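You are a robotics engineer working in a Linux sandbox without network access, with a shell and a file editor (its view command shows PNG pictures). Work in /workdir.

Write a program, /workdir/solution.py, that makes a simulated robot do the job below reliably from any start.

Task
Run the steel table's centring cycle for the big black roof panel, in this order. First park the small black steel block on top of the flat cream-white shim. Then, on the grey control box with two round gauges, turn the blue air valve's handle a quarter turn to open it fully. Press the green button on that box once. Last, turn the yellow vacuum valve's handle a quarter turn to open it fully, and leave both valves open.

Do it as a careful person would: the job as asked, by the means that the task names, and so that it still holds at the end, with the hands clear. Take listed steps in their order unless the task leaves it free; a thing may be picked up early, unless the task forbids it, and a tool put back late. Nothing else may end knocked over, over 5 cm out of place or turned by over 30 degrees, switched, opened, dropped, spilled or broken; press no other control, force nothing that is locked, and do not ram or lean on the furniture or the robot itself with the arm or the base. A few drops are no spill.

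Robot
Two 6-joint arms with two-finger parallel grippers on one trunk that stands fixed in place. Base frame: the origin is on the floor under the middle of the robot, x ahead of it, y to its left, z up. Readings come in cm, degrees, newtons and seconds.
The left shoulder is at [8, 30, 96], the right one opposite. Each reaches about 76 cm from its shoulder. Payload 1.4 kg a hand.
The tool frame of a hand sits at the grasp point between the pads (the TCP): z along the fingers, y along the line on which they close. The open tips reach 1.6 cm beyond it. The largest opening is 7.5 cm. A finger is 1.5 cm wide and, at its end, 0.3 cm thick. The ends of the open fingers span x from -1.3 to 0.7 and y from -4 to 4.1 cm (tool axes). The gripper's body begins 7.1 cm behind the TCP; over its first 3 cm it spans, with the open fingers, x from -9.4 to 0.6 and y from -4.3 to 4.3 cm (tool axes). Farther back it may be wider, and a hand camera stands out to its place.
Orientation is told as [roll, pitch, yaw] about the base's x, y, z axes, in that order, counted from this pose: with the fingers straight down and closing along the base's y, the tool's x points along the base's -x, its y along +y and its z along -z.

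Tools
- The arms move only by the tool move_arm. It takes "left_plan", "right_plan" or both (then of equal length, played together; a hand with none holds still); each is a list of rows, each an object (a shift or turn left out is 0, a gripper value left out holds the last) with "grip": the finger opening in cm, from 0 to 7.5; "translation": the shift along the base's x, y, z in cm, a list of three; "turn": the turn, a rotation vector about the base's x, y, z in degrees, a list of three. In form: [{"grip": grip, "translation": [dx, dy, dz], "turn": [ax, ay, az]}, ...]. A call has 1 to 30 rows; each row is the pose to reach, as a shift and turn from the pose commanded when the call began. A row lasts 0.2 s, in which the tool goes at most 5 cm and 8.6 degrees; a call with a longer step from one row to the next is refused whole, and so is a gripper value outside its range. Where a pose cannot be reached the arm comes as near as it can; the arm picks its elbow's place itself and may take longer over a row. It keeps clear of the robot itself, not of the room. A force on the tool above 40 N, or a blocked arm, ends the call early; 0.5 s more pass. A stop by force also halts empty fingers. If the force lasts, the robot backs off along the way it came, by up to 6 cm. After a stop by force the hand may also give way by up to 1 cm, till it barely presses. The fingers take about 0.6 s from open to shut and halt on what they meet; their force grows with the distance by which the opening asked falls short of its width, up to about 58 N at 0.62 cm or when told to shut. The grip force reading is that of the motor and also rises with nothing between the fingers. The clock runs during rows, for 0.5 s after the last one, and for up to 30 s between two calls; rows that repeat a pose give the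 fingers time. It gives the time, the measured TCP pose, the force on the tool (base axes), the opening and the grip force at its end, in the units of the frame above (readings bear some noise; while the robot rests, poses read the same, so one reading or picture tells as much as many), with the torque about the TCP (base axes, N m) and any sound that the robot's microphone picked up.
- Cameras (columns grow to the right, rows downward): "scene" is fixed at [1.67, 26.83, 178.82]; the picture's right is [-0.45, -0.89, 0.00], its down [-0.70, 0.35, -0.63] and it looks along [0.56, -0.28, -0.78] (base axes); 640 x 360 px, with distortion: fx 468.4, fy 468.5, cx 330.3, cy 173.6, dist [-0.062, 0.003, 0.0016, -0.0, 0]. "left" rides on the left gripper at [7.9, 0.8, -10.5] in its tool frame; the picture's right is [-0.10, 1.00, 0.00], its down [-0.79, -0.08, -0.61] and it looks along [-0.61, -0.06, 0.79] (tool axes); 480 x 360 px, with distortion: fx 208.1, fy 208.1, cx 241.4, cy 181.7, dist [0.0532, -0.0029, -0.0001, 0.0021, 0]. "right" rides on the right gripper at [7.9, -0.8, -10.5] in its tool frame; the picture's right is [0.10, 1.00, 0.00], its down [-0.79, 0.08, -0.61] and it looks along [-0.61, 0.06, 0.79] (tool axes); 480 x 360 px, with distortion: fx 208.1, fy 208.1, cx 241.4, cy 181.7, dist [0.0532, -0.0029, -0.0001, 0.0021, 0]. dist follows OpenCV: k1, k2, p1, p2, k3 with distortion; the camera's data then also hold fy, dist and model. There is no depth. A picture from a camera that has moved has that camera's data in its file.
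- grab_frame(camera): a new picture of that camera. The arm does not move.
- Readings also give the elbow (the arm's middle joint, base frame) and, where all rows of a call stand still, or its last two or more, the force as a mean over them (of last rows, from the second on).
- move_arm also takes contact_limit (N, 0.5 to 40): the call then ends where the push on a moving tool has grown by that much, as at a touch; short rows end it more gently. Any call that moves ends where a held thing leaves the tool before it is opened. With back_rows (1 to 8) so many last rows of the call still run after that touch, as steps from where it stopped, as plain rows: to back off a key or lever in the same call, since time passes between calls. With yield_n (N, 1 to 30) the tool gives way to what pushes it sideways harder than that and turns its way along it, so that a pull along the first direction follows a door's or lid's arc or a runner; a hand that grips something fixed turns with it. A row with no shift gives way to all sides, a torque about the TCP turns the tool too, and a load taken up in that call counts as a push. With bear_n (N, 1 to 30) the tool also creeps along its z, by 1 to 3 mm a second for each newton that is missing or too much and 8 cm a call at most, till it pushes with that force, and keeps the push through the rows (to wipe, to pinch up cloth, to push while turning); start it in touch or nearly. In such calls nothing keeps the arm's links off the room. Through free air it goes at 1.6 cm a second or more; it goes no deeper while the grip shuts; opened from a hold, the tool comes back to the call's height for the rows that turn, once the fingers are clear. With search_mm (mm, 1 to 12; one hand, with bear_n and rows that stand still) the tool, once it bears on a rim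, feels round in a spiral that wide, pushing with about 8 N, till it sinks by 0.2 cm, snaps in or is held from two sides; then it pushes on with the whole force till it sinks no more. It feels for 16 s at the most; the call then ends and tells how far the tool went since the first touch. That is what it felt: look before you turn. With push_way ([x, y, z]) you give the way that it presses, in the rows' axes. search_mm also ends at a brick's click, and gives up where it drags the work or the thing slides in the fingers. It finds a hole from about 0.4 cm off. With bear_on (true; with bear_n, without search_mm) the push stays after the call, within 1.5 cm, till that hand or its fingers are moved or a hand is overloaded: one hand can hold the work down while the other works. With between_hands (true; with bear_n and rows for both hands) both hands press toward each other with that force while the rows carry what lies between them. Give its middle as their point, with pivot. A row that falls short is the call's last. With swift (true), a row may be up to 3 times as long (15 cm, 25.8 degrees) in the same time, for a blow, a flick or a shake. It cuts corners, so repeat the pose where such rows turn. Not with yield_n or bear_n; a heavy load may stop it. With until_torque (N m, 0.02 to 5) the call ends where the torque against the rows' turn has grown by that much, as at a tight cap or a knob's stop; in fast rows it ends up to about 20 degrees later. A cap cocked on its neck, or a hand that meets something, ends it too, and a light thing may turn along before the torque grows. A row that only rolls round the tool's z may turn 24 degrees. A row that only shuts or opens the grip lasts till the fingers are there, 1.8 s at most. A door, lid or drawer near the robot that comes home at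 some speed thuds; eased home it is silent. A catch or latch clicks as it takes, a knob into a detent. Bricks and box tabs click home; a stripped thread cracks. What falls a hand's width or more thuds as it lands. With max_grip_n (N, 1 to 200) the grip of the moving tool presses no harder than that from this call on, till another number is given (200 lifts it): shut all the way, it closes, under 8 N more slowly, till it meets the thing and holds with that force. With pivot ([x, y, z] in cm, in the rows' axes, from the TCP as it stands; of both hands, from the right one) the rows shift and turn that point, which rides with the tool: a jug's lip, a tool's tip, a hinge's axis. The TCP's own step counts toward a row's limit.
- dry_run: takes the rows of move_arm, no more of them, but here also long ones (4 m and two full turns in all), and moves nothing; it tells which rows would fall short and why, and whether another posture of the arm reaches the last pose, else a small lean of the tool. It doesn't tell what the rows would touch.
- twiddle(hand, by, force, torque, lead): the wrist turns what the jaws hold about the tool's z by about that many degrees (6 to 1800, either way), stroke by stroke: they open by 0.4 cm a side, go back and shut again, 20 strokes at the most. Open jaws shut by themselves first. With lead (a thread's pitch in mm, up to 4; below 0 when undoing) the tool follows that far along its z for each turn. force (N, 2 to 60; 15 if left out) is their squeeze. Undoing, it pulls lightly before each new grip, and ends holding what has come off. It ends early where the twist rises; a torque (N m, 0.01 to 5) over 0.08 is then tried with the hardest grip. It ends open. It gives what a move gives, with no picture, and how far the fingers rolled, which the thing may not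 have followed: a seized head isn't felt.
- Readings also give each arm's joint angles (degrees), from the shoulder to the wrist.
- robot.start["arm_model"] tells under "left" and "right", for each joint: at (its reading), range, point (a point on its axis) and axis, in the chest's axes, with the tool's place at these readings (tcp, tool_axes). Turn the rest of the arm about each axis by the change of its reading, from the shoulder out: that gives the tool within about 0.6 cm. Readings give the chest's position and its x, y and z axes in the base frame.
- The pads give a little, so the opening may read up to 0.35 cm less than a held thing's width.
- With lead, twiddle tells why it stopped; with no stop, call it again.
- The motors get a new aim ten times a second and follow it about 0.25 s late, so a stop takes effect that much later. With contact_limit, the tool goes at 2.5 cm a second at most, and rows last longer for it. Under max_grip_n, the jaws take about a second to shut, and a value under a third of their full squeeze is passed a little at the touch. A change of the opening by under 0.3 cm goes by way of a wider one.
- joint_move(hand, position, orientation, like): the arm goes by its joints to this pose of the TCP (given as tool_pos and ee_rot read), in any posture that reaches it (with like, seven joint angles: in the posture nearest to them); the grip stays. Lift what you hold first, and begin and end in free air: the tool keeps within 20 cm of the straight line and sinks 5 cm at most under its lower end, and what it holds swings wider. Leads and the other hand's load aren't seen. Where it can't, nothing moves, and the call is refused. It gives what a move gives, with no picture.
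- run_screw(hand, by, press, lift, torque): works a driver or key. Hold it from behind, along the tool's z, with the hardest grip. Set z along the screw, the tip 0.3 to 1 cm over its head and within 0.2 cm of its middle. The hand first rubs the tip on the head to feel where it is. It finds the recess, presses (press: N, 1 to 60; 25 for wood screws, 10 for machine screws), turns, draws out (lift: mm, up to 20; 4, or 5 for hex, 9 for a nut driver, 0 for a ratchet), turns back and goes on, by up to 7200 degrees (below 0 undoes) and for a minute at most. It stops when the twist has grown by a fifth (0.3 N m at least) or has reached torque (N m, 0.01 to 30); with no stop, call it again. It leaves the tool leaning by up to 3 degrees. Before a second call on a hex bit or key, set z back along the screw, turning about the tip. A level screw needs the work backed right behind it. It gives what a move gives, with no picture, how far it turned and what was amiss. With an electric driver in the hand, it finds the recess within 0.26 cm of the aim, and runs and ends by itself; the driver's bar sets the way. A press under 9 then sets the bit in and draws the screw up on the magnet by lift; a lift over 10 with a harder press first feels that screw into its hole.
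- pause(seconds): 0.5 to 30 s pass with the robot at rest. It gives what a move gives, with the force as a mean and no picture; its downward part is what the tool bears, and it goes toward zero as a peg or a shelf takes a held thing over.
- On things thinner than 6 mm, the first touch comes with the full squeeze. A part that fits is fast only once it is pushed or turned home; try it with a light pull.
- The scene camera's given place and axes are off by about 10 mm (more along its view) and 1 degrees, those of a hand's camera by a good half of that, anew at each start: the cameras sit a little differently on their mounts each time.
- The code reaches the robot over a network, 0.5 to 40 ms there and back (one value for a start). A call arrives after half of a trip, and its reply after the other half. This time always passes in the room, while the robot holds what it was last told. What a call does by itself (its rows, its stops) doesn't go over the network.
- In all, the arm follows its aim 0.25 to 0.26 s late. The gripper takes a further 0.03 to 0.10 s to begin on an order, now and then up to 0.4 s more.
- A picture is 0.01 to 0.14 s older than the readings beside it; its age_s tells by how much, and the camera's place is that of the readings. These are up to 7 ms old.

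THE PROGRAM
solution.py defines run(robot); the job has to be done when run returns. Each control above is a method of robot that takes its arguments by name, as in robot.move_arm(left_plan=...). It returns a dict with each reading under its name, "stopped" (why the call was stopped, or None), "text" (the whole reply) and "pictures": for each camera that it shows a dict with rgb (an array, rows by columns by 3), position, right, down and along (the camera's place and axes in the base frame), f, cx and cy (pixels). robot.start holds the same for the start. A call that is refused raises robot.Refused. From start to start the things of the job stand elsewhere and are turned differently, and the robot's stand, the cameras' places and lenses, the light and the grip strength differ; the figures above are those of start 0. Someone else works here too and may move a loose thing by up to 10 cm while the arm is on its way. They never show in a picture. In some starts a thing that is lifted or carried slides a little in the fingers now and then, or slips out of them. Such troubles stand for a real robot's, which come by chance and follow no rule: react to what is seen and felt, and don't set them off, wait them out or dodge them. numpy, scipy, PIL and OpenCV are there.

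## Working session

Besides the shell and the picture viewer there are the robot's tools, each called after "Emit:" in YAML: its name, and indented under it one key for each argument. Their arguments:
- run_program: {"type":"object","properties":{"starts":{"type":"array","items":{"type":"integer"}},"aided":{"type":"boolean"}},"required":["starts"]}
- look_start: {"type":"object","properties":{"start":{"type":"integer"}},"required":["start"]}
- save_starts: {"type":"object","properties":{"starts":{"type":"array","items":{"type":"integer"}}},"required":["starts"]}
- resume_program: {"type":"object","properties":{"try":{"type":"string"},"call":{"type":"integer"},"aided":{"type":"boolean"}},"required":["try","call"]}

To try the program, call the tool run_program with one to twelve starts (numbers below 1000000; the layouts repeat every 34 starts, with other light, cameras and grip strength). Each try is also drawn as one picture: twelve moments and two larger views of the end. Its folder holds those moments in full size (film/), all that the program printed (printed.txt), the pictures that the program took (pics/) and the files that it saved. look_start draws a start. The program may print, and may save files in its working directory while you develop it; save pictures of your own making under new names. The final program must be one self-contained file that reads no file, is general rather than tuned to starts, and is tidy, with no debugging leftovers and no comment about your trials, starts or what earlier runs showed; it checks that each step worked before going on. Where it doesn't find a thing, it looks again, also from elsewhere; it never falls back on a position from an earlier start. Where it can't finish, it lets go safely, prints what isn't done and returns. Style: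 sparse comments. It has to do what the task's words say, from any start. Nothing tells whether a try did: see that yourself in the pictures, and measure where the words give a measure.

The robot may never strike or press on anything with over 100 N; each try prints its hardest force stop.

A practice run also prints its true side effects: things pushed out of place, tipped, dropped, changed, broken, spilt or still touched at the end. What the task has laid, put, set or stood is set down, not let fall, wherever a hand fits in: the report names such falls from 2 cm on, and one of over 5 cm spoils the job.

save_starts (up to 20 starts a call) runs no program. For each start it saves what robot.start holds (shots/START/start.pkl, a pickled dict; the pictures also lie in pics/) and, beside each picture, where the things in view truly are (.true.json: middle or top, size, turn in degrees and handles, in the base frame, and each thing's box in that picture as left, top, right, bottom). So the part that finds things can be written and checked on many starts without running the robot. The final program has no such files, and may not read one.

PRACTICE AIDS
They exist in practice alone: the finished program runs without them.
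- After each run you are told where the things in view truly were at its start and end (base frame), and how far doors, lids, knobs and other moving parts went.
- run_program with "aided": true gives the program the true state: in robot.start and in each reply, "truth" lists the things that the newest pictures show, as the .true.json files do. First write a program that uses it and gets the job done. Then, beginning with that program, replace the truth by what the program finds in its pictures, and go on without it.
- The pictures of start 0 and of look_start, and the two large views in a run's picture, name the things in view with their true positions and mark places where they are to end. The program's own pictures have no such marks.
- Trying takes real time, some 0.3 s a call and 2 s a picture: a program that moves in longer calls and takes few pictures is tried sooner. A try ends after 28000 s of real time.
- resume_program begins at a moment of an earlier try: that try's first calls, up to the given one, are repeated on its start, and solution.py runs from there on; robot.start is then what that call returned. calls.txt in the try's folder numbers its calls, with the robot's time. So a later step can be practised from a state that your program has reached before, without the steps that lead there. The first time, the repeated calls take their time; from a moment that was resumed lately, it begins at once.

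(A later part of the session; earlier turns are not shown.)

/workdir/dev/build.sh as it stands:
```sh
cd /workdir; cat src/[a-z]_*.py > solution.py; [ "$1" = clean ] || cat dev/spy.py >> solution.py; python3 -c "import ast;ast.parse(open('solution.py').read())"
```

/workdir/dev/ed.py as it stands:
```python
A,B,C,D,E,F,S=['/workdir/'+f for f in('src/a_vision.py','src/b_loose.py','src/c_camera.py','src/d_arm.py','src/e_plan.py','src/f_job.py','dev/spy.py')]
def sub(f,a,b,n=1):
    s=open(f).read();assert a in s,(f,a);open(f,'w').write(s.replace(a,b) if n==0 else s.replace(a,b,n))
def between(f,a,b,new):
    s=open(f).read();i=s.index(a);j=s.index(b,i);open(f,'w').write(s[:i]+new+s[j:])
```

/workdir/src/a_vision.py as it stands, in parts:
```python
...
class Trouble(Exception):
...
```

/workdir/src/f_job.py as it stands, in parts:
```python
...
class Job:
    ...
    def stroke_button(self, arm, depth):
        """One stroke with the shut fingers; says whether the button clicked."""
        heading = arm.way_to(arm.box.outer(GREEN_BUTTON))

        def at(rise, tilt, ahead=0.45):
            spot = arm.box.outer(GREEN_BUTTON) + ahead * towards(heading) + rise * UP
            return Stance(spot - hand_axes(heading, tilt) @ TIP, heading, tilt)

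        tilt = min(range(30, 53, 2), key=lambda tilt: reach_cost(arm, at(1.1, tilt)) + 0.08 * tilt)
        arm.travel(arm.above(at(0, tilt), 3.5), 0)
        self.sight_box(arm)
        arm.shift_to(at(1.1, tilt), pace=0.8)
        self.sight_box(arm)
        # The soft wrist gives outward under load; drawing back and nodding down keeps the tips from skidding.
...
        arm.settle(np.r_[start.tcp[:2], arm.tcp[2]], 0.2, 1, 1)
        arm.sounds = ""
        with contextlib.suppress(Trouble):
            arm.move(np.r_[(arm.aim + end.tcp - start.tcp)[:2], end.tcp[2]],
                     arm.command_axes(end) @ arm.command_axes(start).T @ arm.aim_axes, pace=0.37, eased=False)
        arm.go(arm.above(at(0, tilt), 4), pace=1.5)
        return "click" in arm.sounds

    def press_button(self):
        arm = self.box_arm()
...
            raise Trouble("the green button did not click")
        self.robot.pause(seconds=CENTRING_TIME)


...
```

```bash
cd /workdir && python3 - <<'E'
import sys;sys.path[:0]=['dev']
from ed import *
sub(F,'"""One stroke with the shut fingers; says whether the button clicked."""','"""One stroke with the shut fingers; returns the number of clicks heard."""')
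sub(F,'''        return "click" in arm.sounds
''','''        return arm.sounds.count("click")
''')
sub(F,'''        if not any(self.stroke_button(arm, depth) for depth in (2.8, 3.2, 3.6)):
            raise Trouble("the green button did not click")
''','''        clicks = next(filter(None, (self.stroke_button(arm, depth) for depth in (2.8, 3.2, 3.6))), 0)
        if not clicks:
            raise Trouble("the green button did not click")
        if clicks > 1:
            print("The green button clicked more than once.")
''')
E
python3 - <<'E'
import glob,cv2,numpy as np,os,re
rows=[]
for d in glob.glob('/workdir/runs/*_start*')+glob.glob('/workdir/shots/*'):
    for side in ('left','right'):
        fs=sorted(glob.glob(d+f'/pics/*{side}.png'))
        if not fs: continue
        fs=fs[::max(len(fs)//3,1)]
        s=[(cv2.imread(f).min(2)>245).mean() for f in fs]
        rows.append((np.mean(s),max(s),d[9:],side,len(fs)))
rows.sort(reverse=True)
seen=set()
for r in rows:
    k=(re.findall(r'\d+',r[2])[-1],r[3])
    if k in seen: continue
    seen.add(k)
    if len(seen)<14: print(np.round(r[:2],2),r[2:])
print(len(seen))
E
cat src/a_vision.py | sed -n 75,335p
```

```text
[0.34 0.41] ('runs/011_start30', 'right', 5)
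[0.03 0.06] ('runs/044_start345', 'left', 4)
[0.03 0.04] ('runs/017_start60', 'right', 4)
[0.03 0.05] ('runs/044_start330', 'left', 4)
[0.03 0.05] ('runs/019_start81', 'right', 3)
[0.03 0.06] ('runs/015_start126', 'left', 4)
[0.02 0.03] ('runs/006_start3', 'right', 4)
[0.02 0.02] ('runs/019_start81', 'left', 1)
[0.02 0.02] ('shots/17', 'left', 1)
[0.02 0.04] ('runs/019_start83', 'right', 4)
[0.02 0.04] ('runs/020_start209', 'right', 4)
[0.02 0.02] ('runs/019_start78', 'left', 1)
[0.02 0.04] ('runs/020_start234', 'left', 3)
260

# The things, each in its own frame with z = 0 on the table; the box's origin is under the air valve

Loose = namedtuple("Loose", "name size chamfer channel shades")
Valve = namedtuple("Valve", "name index y channel")
# shades: of the reflection, the sides, the bevel and the top, against the table's 0
BLOCK = Loose("block", np.array([4.0, 3.0, 2.5]), 0.375, "light", (-0.65, -1.0, -0.45, -0.1))
RAISED_BLOCK = BLOCK._replace(shades=(0.0,) + BLOCK.shades[1:])
SHIM = Loose("shim", np.array([5.0, 3.0, 0.8]), 0.12, "cream", (0.05, 0.7, 0.95, 1.0))
AIR = Valve("air valve", 0, 0.0, "blue")
VACUUM = Valve("vacuum valve", 1, -9.5, "yellow")
VALVES = (AIR, VACUUM)
GREEN_BUTTON = np.array([-11.0, 1.5, 7.3])
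BOX_MARKS = {"green": (-11, 1.5, 7.1), "red": (-11, -3.5, 7.1), "blue": (-2.2, 0, 9), "yellow": (-2.2, -9.5, 9)}
BOX_BODY = np.array([[-14.7, -15.0, 0.0], [11.0, 5.0, 6.0]])
HANDLE_BODY = np.array([[-5.4, -0.7, 0.0], [1.0, 0.7, 9.8]])
FREE_TABLE = np.array([[-14.5, -80.0], [18.0, -15.0]])


def box_parts(*angles):
    parts = [(bar((6.42, 1.42, 1.93), 0.31, (-2.17, 0, 8.85)) @ yawed(angle).T + [0, valve.y, 0], valve.channel)
             for valve, angle in zip(VALVES, angles)]
    for y, colour in ((1.5, "green"), (-3.5, "red")):
        parts.append((np.vstack([ring(-11, y, 6.52, 1.17), ring(-11, y, 7.14, 1.17), ring(-11, y, 7.3, 1.01)]), colour))
    for y in (0.5, -10.5):
        parts.append((ring(7.5, y, 7.62, 3.06), "light"))
    for y in (1.5, -3.5, -8.5):
        parts.append((np.array([(x, y + d, 6.02) for x in (-14.15, -12.88) for d in (-2.32, 2.32)]), "light"))
    return parts


def corners(thing):
    return bar(thing.size, thing.chamfer, (0, 0, thing.size[2] / 2))


def layers(thing):
    """Corners of a thing's reflection, sides, bevel and top."""
    points = corners(thing)
    z, shoulder = points[:, 2], thing.size[2] - thing.chamfer
    lower = points[z < shoulder + 0.01]
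    return lower * [1, 1, -0.6], lower, points[z > shoulder - 0.01], points[z > shoulder + 0.01]


# Seeing

Sighting = namedtuple("Sighting", "pose lean angles support")
SURE, LIKELY, FAINT = 0.55, 0.42, 0.3
BLUR = 0.3


def sample(image, uv):
    return map_coordinates(image, [uv[..., 1], uv[..., 0]], order=1, mode="nearest")


def slopes(image, blur):
    return np.gradient(cv2.GaussianBlur(image, (0, 0), blur))[::-1]


class View:
    """A picture and its camera. `lean` is how far the true camera is turned about `pivot` from its reading."""

    def __init__(self, picture):
        rgb = picture["rgb"].astype(np.float32)
        grey = rgb.mean(2, keepdims=True)
        usable = (grey[..., 0] > 20) & (rgb.max(2) < 250)
        if usable.any():
            rgb /= np.median((rgb / (grey + 1e-3))[usable], axis=0)
        self.lens = picture
        self.place = np.array(picture["position"], float)
        self.axes = np.array([picture[k] for k in ("right", "down", "along")], float).T
        self.pivot = self.place
        self.lean = np.zeros(3)
        self.lean_doubt, self.height_doubt = 1.0, 1.0
        self.hidden = np.zeros(rgb.shape[:2], np.uint8)
        r, g, b = cv2.split(cv2.GaussianBlur(rgb, (0, 0), 0.6))
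        self.grey = (r + g + b) / 3
        light, yellow = 60 * np.log(self.grey + 15), (r + g) / 2 - b
        bright = 60 * self.grey / (cv2.GaussianBlur(self.grey, (0, 0), 10) + 15)
        washed = np.clip((cv2.GaussianBlur(picture["rgb"].max(2).astype(np.float32), (0, 0), 0.6) - 245) / 8, 0, 1)
        cream = 400 * np.clip(yellow / (self.grey + 20), 0.08 * washed - 0.02, 0.13) + 0.35 * light
        self.channels = {"light": light, "cream": cream, "bright": bright, "dark": -bright, "yellow": yellow, "blue": b - r,
                         "green": g - (r + b) / 2, "red": r - (g + b) / 2}
        self.tints = {colour: (strong - weak) / (self.grey + 20) for colour, strong, weak in (
            ("green", g, np.maximum(r, b)), ("red", r, np.maximum(g, b)),
            ("blue", b, (r + g) / 2), ("yellow", np.minimum(r, g), b))}

    def pixels(self, local):
        lens = self.lens
        depth = np.maximum(local[..., 2], 0.5)
        x, y = (np.clip(local[..., k] / depth, -2, 2) for k in (0, 1))
        k1, k2, p1, p2, k3 = lens.get("dist", np.zeros(5))
        r = x * x + y * y
        u = x * k + 2 * p1 * x * y + p2 * (r + 2 * x * x)
        v = y * k + 2 * p2 * x * y + p1 * (r + 2 * y * y)
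        return np.stack([lens["f"] * u + lens["cx"], lens.get("fy", lens["f"]) * v + lens["cy"]], -1)

    def project(self, points, lean=None):
        as_read = (points - self.pivot) @ turn(self.lean if lean is None else lean) + self.pivot
        return self.pixels((as_read - self.place) @ self.axes)

    @property
    def eye(self):
        return self.pivot + turn(self.lean) @ (self.place - self.pivot)

    def ray(self, uv):
        lens = self.lens
        matrix = np.array([[lens["f"], 0, lens["cx"]], [0, lens.get("fy", lens["f"]), lens["cy"]], [0, 0, 1]])
        xy = cv2.undistortPoints(np.array([[uv]], float), matrix, np.array(lens.get("dist", np.zeros(5)), float))
        ray = turn(self.lean) @ self.axes @ np.append(xy[0, 0], 1)
        return ray / np.linalg.norm(ray)

    def at_height(self, uv, z):
        ray = self.ray(uv)
        return self.eye + ray * (z - self.eye[2]) / min(ray[2], -1e-3)

    def shows(self, uv, margin=2):
        rows, columns = self.hidden.shape
        u, v = np.rint(uv[..., 0]).astype(int), np.rint(uv[..., 1]).astype(int)
        inside = (u >= margin) & (u < columns - margin) & (v >= margin) & (v < rows - margin)
        return inside & (self.hidden[v.clip(0, rows - 1), u.clip(0, columns - 1)] == 0)

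    def hide(self, uv):
        cv2.fillConvexPoly(self.hidden, cv2.convexHull(np.rint(uv).astype(np.int32)), 1)

    def patches(self, colour, level, height):
        """Patches of a colour, as (middle, area in cm2) if they lie at this height."""
        count, _, stats, middles = cv2.connectedComponentsWithStats((self.tints[colour] > level).astype(np.uint8))
        found = []
        for k in range(1, count):
            if stats[k, 4] >= 5:
                place = self.at_height(middles[k], height)
                found.append((place, stats[k, 4] * (np.linalg.norm(place - self.eye) / self.lens["f"]) ** 2))
        return found


def outline(uv, spacing=3.0):
    """Even samples on the convex outline: weights on the vertices, and outward normals."""
    first = cv2.convexHull(uv.astype(np.float32), returnPoints=False)[:, 0]
    second = np.roll(first, -1)
    side = uv[second] - uv[first]
    length = np.linalg.norm(side, axis=1) + 1e-9
    ends = np.cumsum(length)
    count = int(np.clip(ends[-1] / spacing, 20, 48))
    along = (np.arange(count) + 0.5) * ends[-1] / count
    k = np.searchsorted(ends, along)
    share = (ends[k] - along) / length[k]
    weights = np.zeros((count, len(uv)))
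    weights[np.arange(count), first[k]] += share
    weights[np.arange(count), second[k]] += 1 - share
    return weights, np.c_[side[k, 1], -side[k, 0]] / length[k, None]


def find_edges(image, uv, normals, reach, reverse=0.0):
    """Offset and strength of the best fall of the image along each normal; a rise counts `reverse` as much."""
    steps = np.arange(-reach - 1, reach + 1.01, 0.25)
    profile = sample(image, uv[:, None] + steps[:, None] * normals[:, None])
    fall = -4 * gaussian_filter1d(profile, 2, axis=1, order=1, mode="nearest")
    fall = np.maximum(fall, -reverse * fall)
    peak = (fall == maximum_filter(fall, (1, 5))) & (np.abs(steps) <= reach)
    best = (np.sqrt(np.maximum(fall, 0)) * peak * np.exp(-0.7 * (steps / reach) ** 2)).argmax(1)
    rows = np.arange(len(uv))
    return steps[best], fall[rows, best] * peak[rows, best]


def solve(residuals, x, prior, sigma, rounds=3):
    """Robust Gauss-Newton with a Gaussian prior."""
    for _ in range(rounds):
        r = residuals(x)
        jacobian = np.array([residuals(x + 1e-3 * e) - r for e in np.diag(sigma)]).T / 1e-3
        weighted = jacobian.T / (1 + (r / 1.5) ** 2)
        x = x - sigma * np.linalg.solve(weighted @ jacobian + np.eye(len(x)), weighted @ r + (x - prior) / sigma)
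    return x


def fit_outlines(view, parts, x, prior, sigma, reaches, reverse=0.0):
    """Fits x = (place, yaw, lean, handle angles) so that the outlines of parts(*angles) lie on edges."""
    def seen(x, points):
        return view.project(Pose(x[:3], x[3]).outer(points), x[4:7])

    def measure(reach):
        found = []
        for points, channel in parts(*x[7:]):
            uv = seen(x, points)
            weights, normals = outline(uv)
            uv = weights @ uv
            offsets, strength = find_edges(view.channels[channel], uv, normals, reach, reverse)
            found.append((weights, normals, uv + offsets[:, None] * normals, offsets,
                          np.clip(strength / 5, 0, 1), view.shows(uv)))
        return zip(*found)

    def residuals(y):
        points = np.vstack([w @ p for w, (p, _) in zip(weights, parts(*y[7:count]))])
        return (((seen(y, points) - edges) * normals).sum(1) + y[count:][part]) * trust

    # Blur makes each outline seem a little wider or narrower, so each has a margin that is fitted too.
    count, margins = len(x), np.zeros(len(parts(*x[7:])))
    for reach in reaches:
        weights, normals, edges, _, strength, shown = measure(reach)
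        part = np.repeat(np.arange(len(margins)), [len(w) for w in weights])
        normals, edges = np.vstack(normals), np.vstack(edges)
        trust = np.concatenate(strength) * np.concatenate(shown) * 3 / reach
        x = solve(residuals, np.r_[x, margins], np.r_[prior, margins], np.r_[sigma, margins + BLUR])[:count]
    *_, offsets, strength, shown = measure(2.5)
    support = [(s * v / (1 + d ** 2)).sum() / max(v.sum(), 0.6 * len(v)) for d, s, v in zip(offsets, strength, shown)]
    return Sighting(Pose(x[:3], x[3]), x[4:7], x[7:], np.array(support))


def handle_line(valve, angle):
    return np.array([0, valve.y, 9.2]) - np.outer((2, 3, 4, 4.8), towards(angle))


def fit_box(view, pose, angles, doubt, slide=30):
    """Lays the box's colours over the picture, then fits its edges. `doubt` is that of its place and yaw."""
    steps = np.arange(-slide, slide + 1)
    shifts = np.stack(np.meshgrid(steps, steps), -1).reshape(-1, 1, 2)

    def tint(colour, points, shift):
        uv = view.project(pose.outer(points)) + shift
        return (sample(view.tints[colour], uv).clip(0, 0.3) * view.shows(uv)).mean(-1)

    score = sum(tint(colour, ring(*BOX_MARKS[colour], 0.7, 6), shifts) for colour in ("green", "red"))
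    for valve in VALVES:
        score += tint(valve.channel, np.vstack([ring(0, valve.y, 9.2, 0.4, 6), handle_line(valve, angles[valve.index])]), shifts)
    shift = shifts[(score - 1e-3 * np.linalg.norm(shifts[:, 0], axis=1)).argmax(), 0]
    angles = [max(range(0, 91, 3), key=lambda a: tint(valve.channel, handle_line(valve, a), shift) - 2e-4 * abs(a - angle))
              for valve, angle in zip(VALVES, angles)]
    middle = pose.outer([-5, -4, 8])
    moved = view.eye + view.ray(view.project(middle) + shift) * np.linalg.norm(middle - view.eye) - middle
    prior = np.r_[pose.place, pose.yaw, view.lean, angles]
    sigma = np.r_[doubt[0], doubt[0], view.height_doubt, doubt[1], np.full(3, view.lean_doubt), 10, 10]
    reach = np.clip(1.1 * view.lens["f"] / np.linalg.norm(middle - view.eye), 4, 12)
    start = prior + np.r_[moved, np.zeros(6)]
    # From afar a label's edge is easily taken for the box's, so one fit begins without the labels.
    rough = fit_outlines(view, lambda *angles: box_parts(*angles)[:-3], start, prior, sigma, np.geomspace(reach, 3, 3))
    starts = (start, reach), (np.r_[rough.pose.place, rough.pose.yaw, rough.lean, rough.angles], 4), (prior, 4)
    fits = [fit_outlines(view, box_parts, x, prior, sigma, np.geomspace(first, 2, 4)) for x, first in starts]
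    return max(fits, key=lambda fit: fit.support.sum())


def find_box(view):
    """Finds the box by the layout of its coloured controls."""
    marks = {colour: [place for place, area in view.patches(colour, 0.16, TABLE + mark[2])
                      if 1 < area < 45 and span(place) < 110]
             for colour, mark in BOX_MARKS.items()}
    guesses = []
    for a, b in itertools.combinations(marks, 2):
        known = np.subtract(BOX_MARKS[b], BOX_MARKS[a])
        for p, q in itertools.product(marks[a], marks[b]):
            if abs(span(q - p) - span(known)) < 2:
                yaw = wrapped(bearing(q - p) - bearing(known))
                pose = Pose((p + q - yawed(yaw) @ np.add(BOX_MARKS[a], BOX_MARKS[b])) / 2, yaw)
                misses = [min([span(m - pose.outer(BOX_MARKS[c])) for m in marks[c]] + [3.0]) for c in marks]
                guesses.append((sum(misses), pose))
    guesses.sort(key=lambda guess: guess[0])
    fits = [fit_box(view, pose, (0, 0), (3, 10), 6) for _, pose in guesses[:3]]
    best = max(fits, key=lambda fit: fit.support.mean(), default=None)
    return best if best and best.support.mean() > 0.5 else None
```

```bash
cd /workdir && ls runs | grep start30$; ls runs/011_start30/pics; python3 - <<'E'
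import glob,cv2,numpy as np
fs=sorted(glob.glob('/workdir/runs/011_start30/pics/*right.png'))
ims=[cv2.imread(f) for f in fs[:6]]
while len(ims)<6: ims.append(np.zeros_like(ims[0]))
cv2.imwrite('/workdir/v/blown.png',np.vstack([np.hstack(ims[:3]),np.hstack(ims[3:])]))
E
cat src/c_camera.py; cat src/b_loose.py
```

```text
009_start30
011_start30
012_start30
000_left.json
000_left.png
000_right.json
000_right.png
000_scene.json
000_scene.png
005_right.json
005_right.png
007_right.json
007_right.png
010_right.json
010_right.png
013_right.json
013_right.png
016_scene.json
016_scene.png


# The hand: points in the tool frame, a finger's y counted from its pad

FINGERS_DOWN = np.diag([-1.0, 1.0, -1.0])
WIDE_OPEN = 7.5
TIP = np.array([0.35, 0.0, 1.45])
FRONT_EDGE = np.array([-1.3, 0.0, 1.2])
FINGER = np.array([(0.7, 0.3, 1.45), (-1.3, 0.3, 1.2), (0.8, 0.65, -1.3), (-2.7, 0.5, -1.0), (0.8, 1.5, -3.3),
                   (-4.6, 0.6, -3.3), (0.8, 2.3, -5.0), (0.8, 2.3, -7.0), (-3.0, 2.3, -7.0), (-8.0, 0.5, -7.0)])
FINGER_EDGES = [((0.79, 0.15, 1.2), (0.79, 0.62, -1.34), 6), ((0.79, 0.62, -1.34), (0.79, 1.89, -4.4), 8),
                ((-2.63, 0.03, -1.01), (-4.54, 0.14, -3.3), 8), ((0.79, -0.12, 0.0), (0.79, 0.24, -5.0), 6),
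                ((0.79, 0.08, 1.2), (0.79, 0.18, 1.2), 3)]


def hand_axes(heading, tilt):
    return yawed(heading) @ turn([0, -tilt, 0]) @ FINGERS_DOWN


def both_fingers(points, opening):
    return [(points + [0, opening / 2, 0]) * [1, side, 1] for side in (1, -1)]


class HandCamera:
    """A hand's camera, whose true place on the hand is measured from the open fingers in its pictures."""

    def __init__(self, picture, tcp, axes):
        view = View(picture)
        self.place, self.axes = axes.T @ (view.place - tcp), axes.T @ view.axes
        self.error = np.zeros(6)
        self.fingers = [view.channels["light"]]

    def pixels(self, view, points, error):
        return view.pixels((points - self.place - error[:3]) @ (turn(error[3:]) @ self.axes))

    def calibrate(self, view):
        self.fingers.append(view.channels["light"])
        image = np.mean(self.fingers, axis=0)
        line = np.vstack([np.linspace(a, b, 2 * n + 1)[1::2] for a, b, n in FINGER_EDGES])
        ahead = line + 0.01 * np.vstack([np.tile(np.subtract(b, a), (n, 1)) for a, b, n in FINGER_EDGES])
        points, ahead = (np.vstack(both_fingers(p, WIDE_OPEN)) for p in (line, ahead))
        none = np.zeros(6)
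        along = self.pixels(view, ahead, none) - self.pixels(view, points, none)
        normals = along[:, ::-1] * [1, -1] / np.linalg.norm(along, axis=1, keepdims=True)
        error = self.error
        if len(self.fingers) <= 4:
            steps = np.arange(-2.2, 2.21, 0.1)
            shifts = np.stack(np.meshgrid(steps, steps[7:-7], steps), -1).reshape(-1, 3)
            uv = self.pixels(view, points - shifts[:, None], none)
            gx, gy = (sample(g, uv) for g in slopes(image, 0.5))
            score = np.minimum(np.abs(gx * normals[:, 0] + gy * normals[:, 1]), 3.6).mean(1)
            error = np.r_[shifts[score.argmax()], 0, 0, 0]
        for reach in (4, 3, 2, 2):
            uv = self.pixels(view, points, error)
            offsets, strength = find_edges(image, uv, normals, reach, reverse=1.0)
            edges, trust = uv + offsets[:, None] * normals, np.clip(strength / 2.5, 0, 1) * 4 / reach
            error = solve(lambda e: ((self.pixels(view, points, e) - edges) * normals).sum(1) * trust,
                          error, none, np.r_[0.6, 0.4, 0.6, 0.4, 0.4, 0.4])
        self.error = error

    def view(self, picture, opening):
        view = View(picture)
        if opening > WIDE_OPEN - 0.1:
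            self.calibrate(view)
        view.tool = view.axes @ self.axes.T
        view.pivot = view.place - view.tool @ self.place
        view.place = view.place + view.tool @ self.error[:3]
        view.axes = view.tool @ turn(self.error[3:]) @ self.axes
        for finger in both_fingers(np.vstack([FINGER + [0, 0.1, 0], FINGER * [1, 0, 1] - [0, 0.15, 0]]), opening):
            view.hide(self.pixels(view, finger, self.error))
        view.hide(self.pixels(view, bar((10, 9, 1), 0, (-4.2, 0, -7)), self.error))
        return view


def sketch(view, thing, pose, middle, zoom, half):
    """How the thing would look, and the pixels that count, in a patch round `middle`."""
    fine = 3
    drawing = np.zeros((fine * (2 * half + 1),) * 2, np.float32)
    counts = np.zeros(drawing.shape, np.uint8)
    for k, (points, shade) in enumerate(zip(layers(thing), thing.shades)):
        uv = ((view.project(pose.outer(points)) - middle) * zoom + half) * fine + 1
        hull = cv2.convexHull(np.rint(uv).astype(np.int32))
        cv2.fillConvexPoly(drawing, hull, shade)
        if k == 0:
            drawing = cv2.blur(drawing, (4 * fine + 1,) * 2)
        else:
            cv2.fillConvexPoly(counts, hull, 1)
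    counts = cv2.dilate(counts[1::fine, 1::fine].copy(), cv2.getStructuringElement(cv2.MORPH_ELLIPSE, (9, 9)))
    return cv2.blur(drawing, (fine + 2,) * 2)[1::fine, 1::fine], counts.astype(np.float32)


def matches(view, thing, place, yaws, scales, reach):
    """For each yaw and scale, the pose within `reach` of a place whose sketch correlates best, the best first."""
    rise = UP * thing.size[2] / 2
    centre, per_cm, half = place + rise, 6, 26
    distance = np.linalg.norm(centre - view.eye)
    middle, zoom = view.project(centre), per_cm * distance / view.lens["f"]
    steps = np.arange(-half - int(reach * per_cm), half + int(reach * per_cm) + 1) / zoom
    uv = middle + np.stack(np.meshgrid(steps, steps), -1)
    shown = view.shows(uv, 0).astype(np.float32)
    image = sample(view.channels[thing.channel], uv).astype(np.float32)
    image = (image - image.mean()) * shown
    found = []
    for yaw, scale in itertools.product(yaws, scales):
        pose = Pose(view.eye + (centre - view.eye) * scale - rise, yaw)
        drawing, counts = sketch(view, thing, pose, middle, zoom, half)
        n, i, ii, d, dd, both = (cv2.matchTemplate(a, b, cv2.TM_CCORR) for a, b in (
            (shown, counts), (image, counts), (image ** 2, counts),
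            (shown, counts * drawing), (shown, counts * drawing ** 2), (image, counts * drawing)))
        n = n + 1
        spread = np.maximum(ii - i * i / n + 40 * n, 1) * np.maximum(dd - d * d / n, 5)
        score = (both - i * d / n) / np.sqrt(spread) * np.minimum(n / (0.7 * counts.sum() + 1), 1)
        row, column = np.unravel_index(score.argmax(), score.shape)
        centre_seen = view.eye + view.ray(uv[row + half, column + half]) * distance * scale
        found.append((score.max() - 0.3 * abs(scale - 1), Pose(centre_seen - rise, yaw)))
    return sorted(found, key=lambda match: -match[0])


def has_colour(view, thing, pose):
    uv = view.project(pose.outer(corners(thing)))
    rim = outline(uv)[0] @ uv
    inside = np.vstack([rim.mean(0) + share * (rim - rim.mean(0)) for share in (0.25, 0.5, 0.72)])
    inside = inside[view.shows(inside)]
    if len(inside) < 15:
        return False
    yellow, grey = sample(view.tints["yellow"], inside), sample(view.grey, inside)
    if thing is not SHIM:
        return np.percentile(yellow, 70) < 0.13
    return np.percentile(yellow, 70) < 0.16 and np.percentile(grey, 80) > 40


def fit_loose(view, thing, pose, level, yaw_doubt=20):
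    """Refines a pose on the edges of a thing that stands at about this level."""
    parts = ([(corners(thing), "dark"), (layers(thing)[3], "bright")] if thing is not SHIM else
             [(corners(thing), "cream"), (layers(thing)[2], "bright")])
    prior = np.r_[pose.place[:2], level, pose.yaw, view.lean]
    sigma = np.r_[3, 3, view.height_doubt, yaw_doubt, np.full(3, view.lean_doubt)]
    start = np.r_[pose.place, pose.yaw, view.lean]
    reach = np.clip(0.45 * view.lens["f"] / np.linalg.norm(pose.place - view.eye), 2.5, 6)
    fit = fit_outlines(view, lambda: parts, start, prior, sigma, np.geomspace(reach, 1.5, 4), reverse=0.3)
    leaning = copy.copy(view)
    leaning.lean = fit.lean
    likeness = matches(leaning, thing, fit.pose.place, [fit.pose.yaw], [1], 0.2)[0][0]
    misfit = ((fit.pose.place[2] - level) / view.height_doubt) ** 2 + (((fit.lean - view.lean) / view.lean_doubt) ** 2).sum()
    support = likeness * (0.25 + 0.75 * fit.support.mean()) * has_colour(leaning, thing, fit.pose) - 0.003 * misfit
    return fit._replace(support=support)


def scales_at(view, place):
    return 1 + np.linspace(-1, 1, 7) * min(3 / np.linalg.norm(place - view.eye), 0.2)


def sight_near(view, thing, place, reach, tries=8):
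    """The best sighting near a place, however the thing is turned."""
    starts = []
    for _, pose in matches(view, thing, place, range(0, 180, 10), scales_at(view, place), reach):
        if len(starts) < tries and all(abs(wrapped(pose.yaw - other.yaw, 180)) > 15
                                       or span(pose.place - other.place) > 0.09 * span(pose.place - view.eye)
                                       for other in starts):
            starts.append(pose)
    return max((fit_loose(view, thing, pose, place[2]) for pose in starts), key=lambda fit: fit.support)


def sight_again(view, thing, known, reach, yaw_doubt=2.0):
    """The best sighting near a known pose."""
    starts = [pose for _, pose in matches(view, thing, known.place, [known.yaw], scales_at(view, known.place), reach)]
    fits = [fit_loose(view, thing, pose, known.place[2], yaw_doubt) for pose in [known] + starts[:4]]
    return max(fits, key=lambda fit: fit.support - 0.008 * abs(fit.pose.yaw - known.yaw)
               - 0.02 * span(fit.pose.place - known.place))


def place_on_shim(view, shim, yaw):
    """Where the block stands, judged by the part of a sighted shim that it hides; None if nothing fits."""
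    def covered(points, spots):
        hull = cv2.convexHull(view.project(points, shim.lean).astype(np.float32))[:, 0]
        side = np.roll(hull, -1, axis=0) - hull
        inward = side[:, ::-1] * [-1, 1] / (np.linalg.norm(side, axis=1, keepdims=True) + 1e-9)
        return (spots @ inward.T - (hull * inward).sum(1)).min(1)

    points = shim.pose.outer(corners(SHIM))
    uv = view.project(points, shim.lean)
    spots = np.stack(np.meshgrid(*np.linspace(uv.min(0), uv.max(0), 40).T), -1).reshape(-1, 2)
    spots = spots[(covered(points, spots) > 1) & view.shows(spots)]
    if len(spots) < 100:
        return None
    cream = sample(view.channels["cream"], spots)
    low, high = np.percentile(cream, (8, 95))
    dark = np.clip(1.5 - 3 * (cream - low) / max(high - low, 1), 0, 1)
    block, options = corners(BLOCK) @ yawed(yaw).T, []
    for x, y in itertools.product(np.arange(-3.6, 3.7, 0.2), repeat=2):
        place = shim.pose.outer([x, y, SHIM.size[2]])
        hidden = np.clip(0.5 + covered(block + place, spots) / 2, 0, 1)
        options.append((np.abs(hidden - dark).mean() + 0.004 * np.hypot(x, y), place))
    misfit, place = min(options, key=lambda option: option[0])
    if misfit > 0.22 or high - low < 20:
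        return None
    steady = copy.copy(view)
    steady.lean, steady.lean_doubt, steady.height_doubt = shim.lean, 0.1, 0.05
    found = fit_loose(steady, RAISED_BLOCK, Pose(place, yaw), place[2], 2.0)
    return found.pose.place if found.support > FAINT and span(found.pose.place - place) < 1.2 else place


def search_table(view, thing, box, near=None, radius=14.0, most=3):
    """Sightings of a thing on the free table, the best first."""
    low, high = FREE_TABLE
    rough = []
    for x, y in itertools.product(np.arange(low[0] + 1.5, high[0], 4), np.arange(high[1] - 2, low[1], -4)):
        place = box.outer([x, y, 0])
        if (near is None or span(place - near) < radius) and view.shows(view.project(place)):
            score, pose = matches(view, thing, place, (0, 45, 90, 135), [1], 2.4)[0]
            spot = view.at_height(view.project(pose.place), box.place[2])
            inner = box.inner(spot)[:2]
            if np.all(inner > low - 1) and np.all(inner < high) and has_colour(view, thing, pose):
                rough.append((score, spot))
    spots = []
    for score, spot in sorted(rough, key=lambda guess: -guess[0]):
        if score > 0.4 and len(spots) < most and all(span(spot - other) > 3 for other in spots):
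            spots.append(spot)
    return sorted((sight_near(view, thing, spot, reach=1.0) for spot in spots), key=lambda fit: -fit.support)
```

View /workdir/v/blown.png

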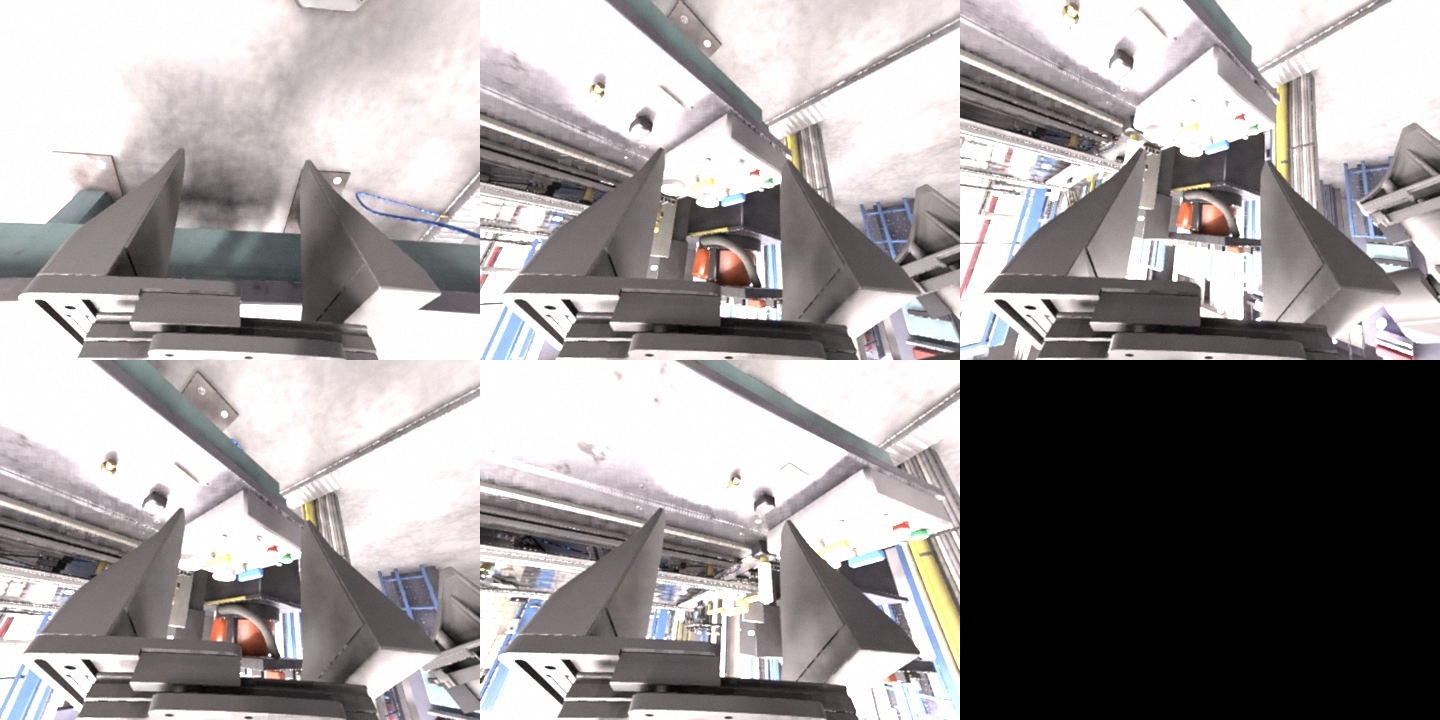

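```bash
cd /workdir && sh dev/build.sh clean && python3 -c "import solution; print(solution.run)" && wc -l solution.py && python3 -m pyflakes solution.py 2>&1 | head; grep -n "#" solution.py; grep -n "open(\|pickle\|truth\|print(" solution.py; awk 'length>130' solution.py | wc -l; sed -n '/def stroke_button/,$p' solution.py; md5sum solution.py; cp solution.py old/final1.py
```

```text
<function run at 0x7f4563508ae0>
1298 solution.py
python3.13: No module named pyflakes
20:# Geometry, in cm and degrees
76:# The things, each in its own frame with z = 0 on the table; the box's origin is under the air valve
80:# shades: of the reflection, the sides, the bevel and the top, against the table's 0
118:# Seeing
270:    # Blur makes each outline seem a little wider or narrower, so each has a margin that is fitted too.
308:    # From afar a label's edge is easily taken for the box's, so one fit begins without the labels.
482:# The hand: points in the tool frame, a finger's y counted from its pad
554:# Moving
707:# Planning. A hold is the block's foot in the tool frame, its yaw from the hand's heading, and the hand's tilt.
813:    # Going backwards, the slanted fingers would ride up on the handle.
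818:# The job. Loose things are remembered in the box's frame, which every camera can see.
851:    # Finding things
974:    # Block onto shim
1171:    # The control box
1259:        # The soft wrist gives outward under load; drawing back and nodding down keeps the tips from skidding.
1275:            print("The green button clicked more than once.")
1290:            print(f"Not done ({error}): " + "; ".join(name for name, _ in steps[k:]))
1293:        print("Done: the block is on the shim, the green button was pressed and both valves are open.")
1298:        print(f"The hands could not be withdrawn: {error}")
0
    def stroke_button(self, arm, depth):
        """One stroke with the shut fingers; returns the number of clicks heard."""
        heading = arm.way_to(arm.box.outer(GREEN_BUTTON))

        def at(rise, tilt, ahead=0.45):
            spot = arm.box.outer(GREEN_BUTTON) + ahead * towards(heading) + rise * UP
            return Stance(spot - hand_axes(heading, tilt) @ TIP, heading, tilt)

        tilt = min(range(30, 53, 2), key=lambda tilt: reach_cost(arm, at(1.1, tilt)) + 0.08 * tilt)
        arm.travel(arm.above(at(0, tilt), 3.5), 0)
        self.sight_box(arm)
        arm.shift_to(at(1.1, tilt), pace=0.8)
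        self.sight_box(arm)
        # The soft wrist gives outward under load; drawing back and nodding down keeps the tips from skidding.
        start, end = at(1.1, tilt), at(-depth, tilt - 5, -0.85)
        arm.settle(np.r_[start.tcp[:2], arm.tcp[2]], 0.2, 1, 1)
        arm.sounds = ""
        with contextlib.suppress(Trouble):
            arm.move(np.r_[(arm.aim + end.tcp - start.tcp)[:2], end.tcp[2]],
                     arm.command_axes(end) @ arm.command_axes(start).T @ arm.aim_axes, pace=0.37, eased=False)
        arm.go(arm.above(at(0, tilt), 4), pace=1.5)
        return arm.sounds.count("click")

    def press_button(self):
        arm = self.box_arm()
        clicks = next(filter(None, (self.stroke_button(arm, depth) for depth in (2.8, 3.2, 3.6))), 0)
        if not clicks:
            raise Trouble("the green button did not click")
        if clicks > 1:
            print("The green button clicked more than once.")
        self.robot.pause(seconds=CENTRING_TIME)


def run(robot):
    job = Job(robot)
    steps = [("find the control box", job.locate_box),
             ("park the block on the shim", job.park_block),
             ("open the air valve", lambda: job.open_valve(AIR)),
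             ("press the green button", job.press_button),
             ("open the vacuum valve", lambda: job.open_valve(VACUUM))]
    for k, (_, step) in enumerate(steps):
        try:
            step()
        except (Trouble, robot.Refused) as error:
            print(f"Not done ({error}): " + "; ".join(name for name, _ in steps[k:]))
            break
    else:
        print("Done: the block is on the shim, the green button was pressed and both valves are open.")
    try:
        job.recover()
        job.use(None)
    except (Trouble, robot.Refused) as error:
        print(f"The hands could not be withdrawn: {error}")
5c7e04cf652e0dabb83be82b536fbf89  solution.py
```

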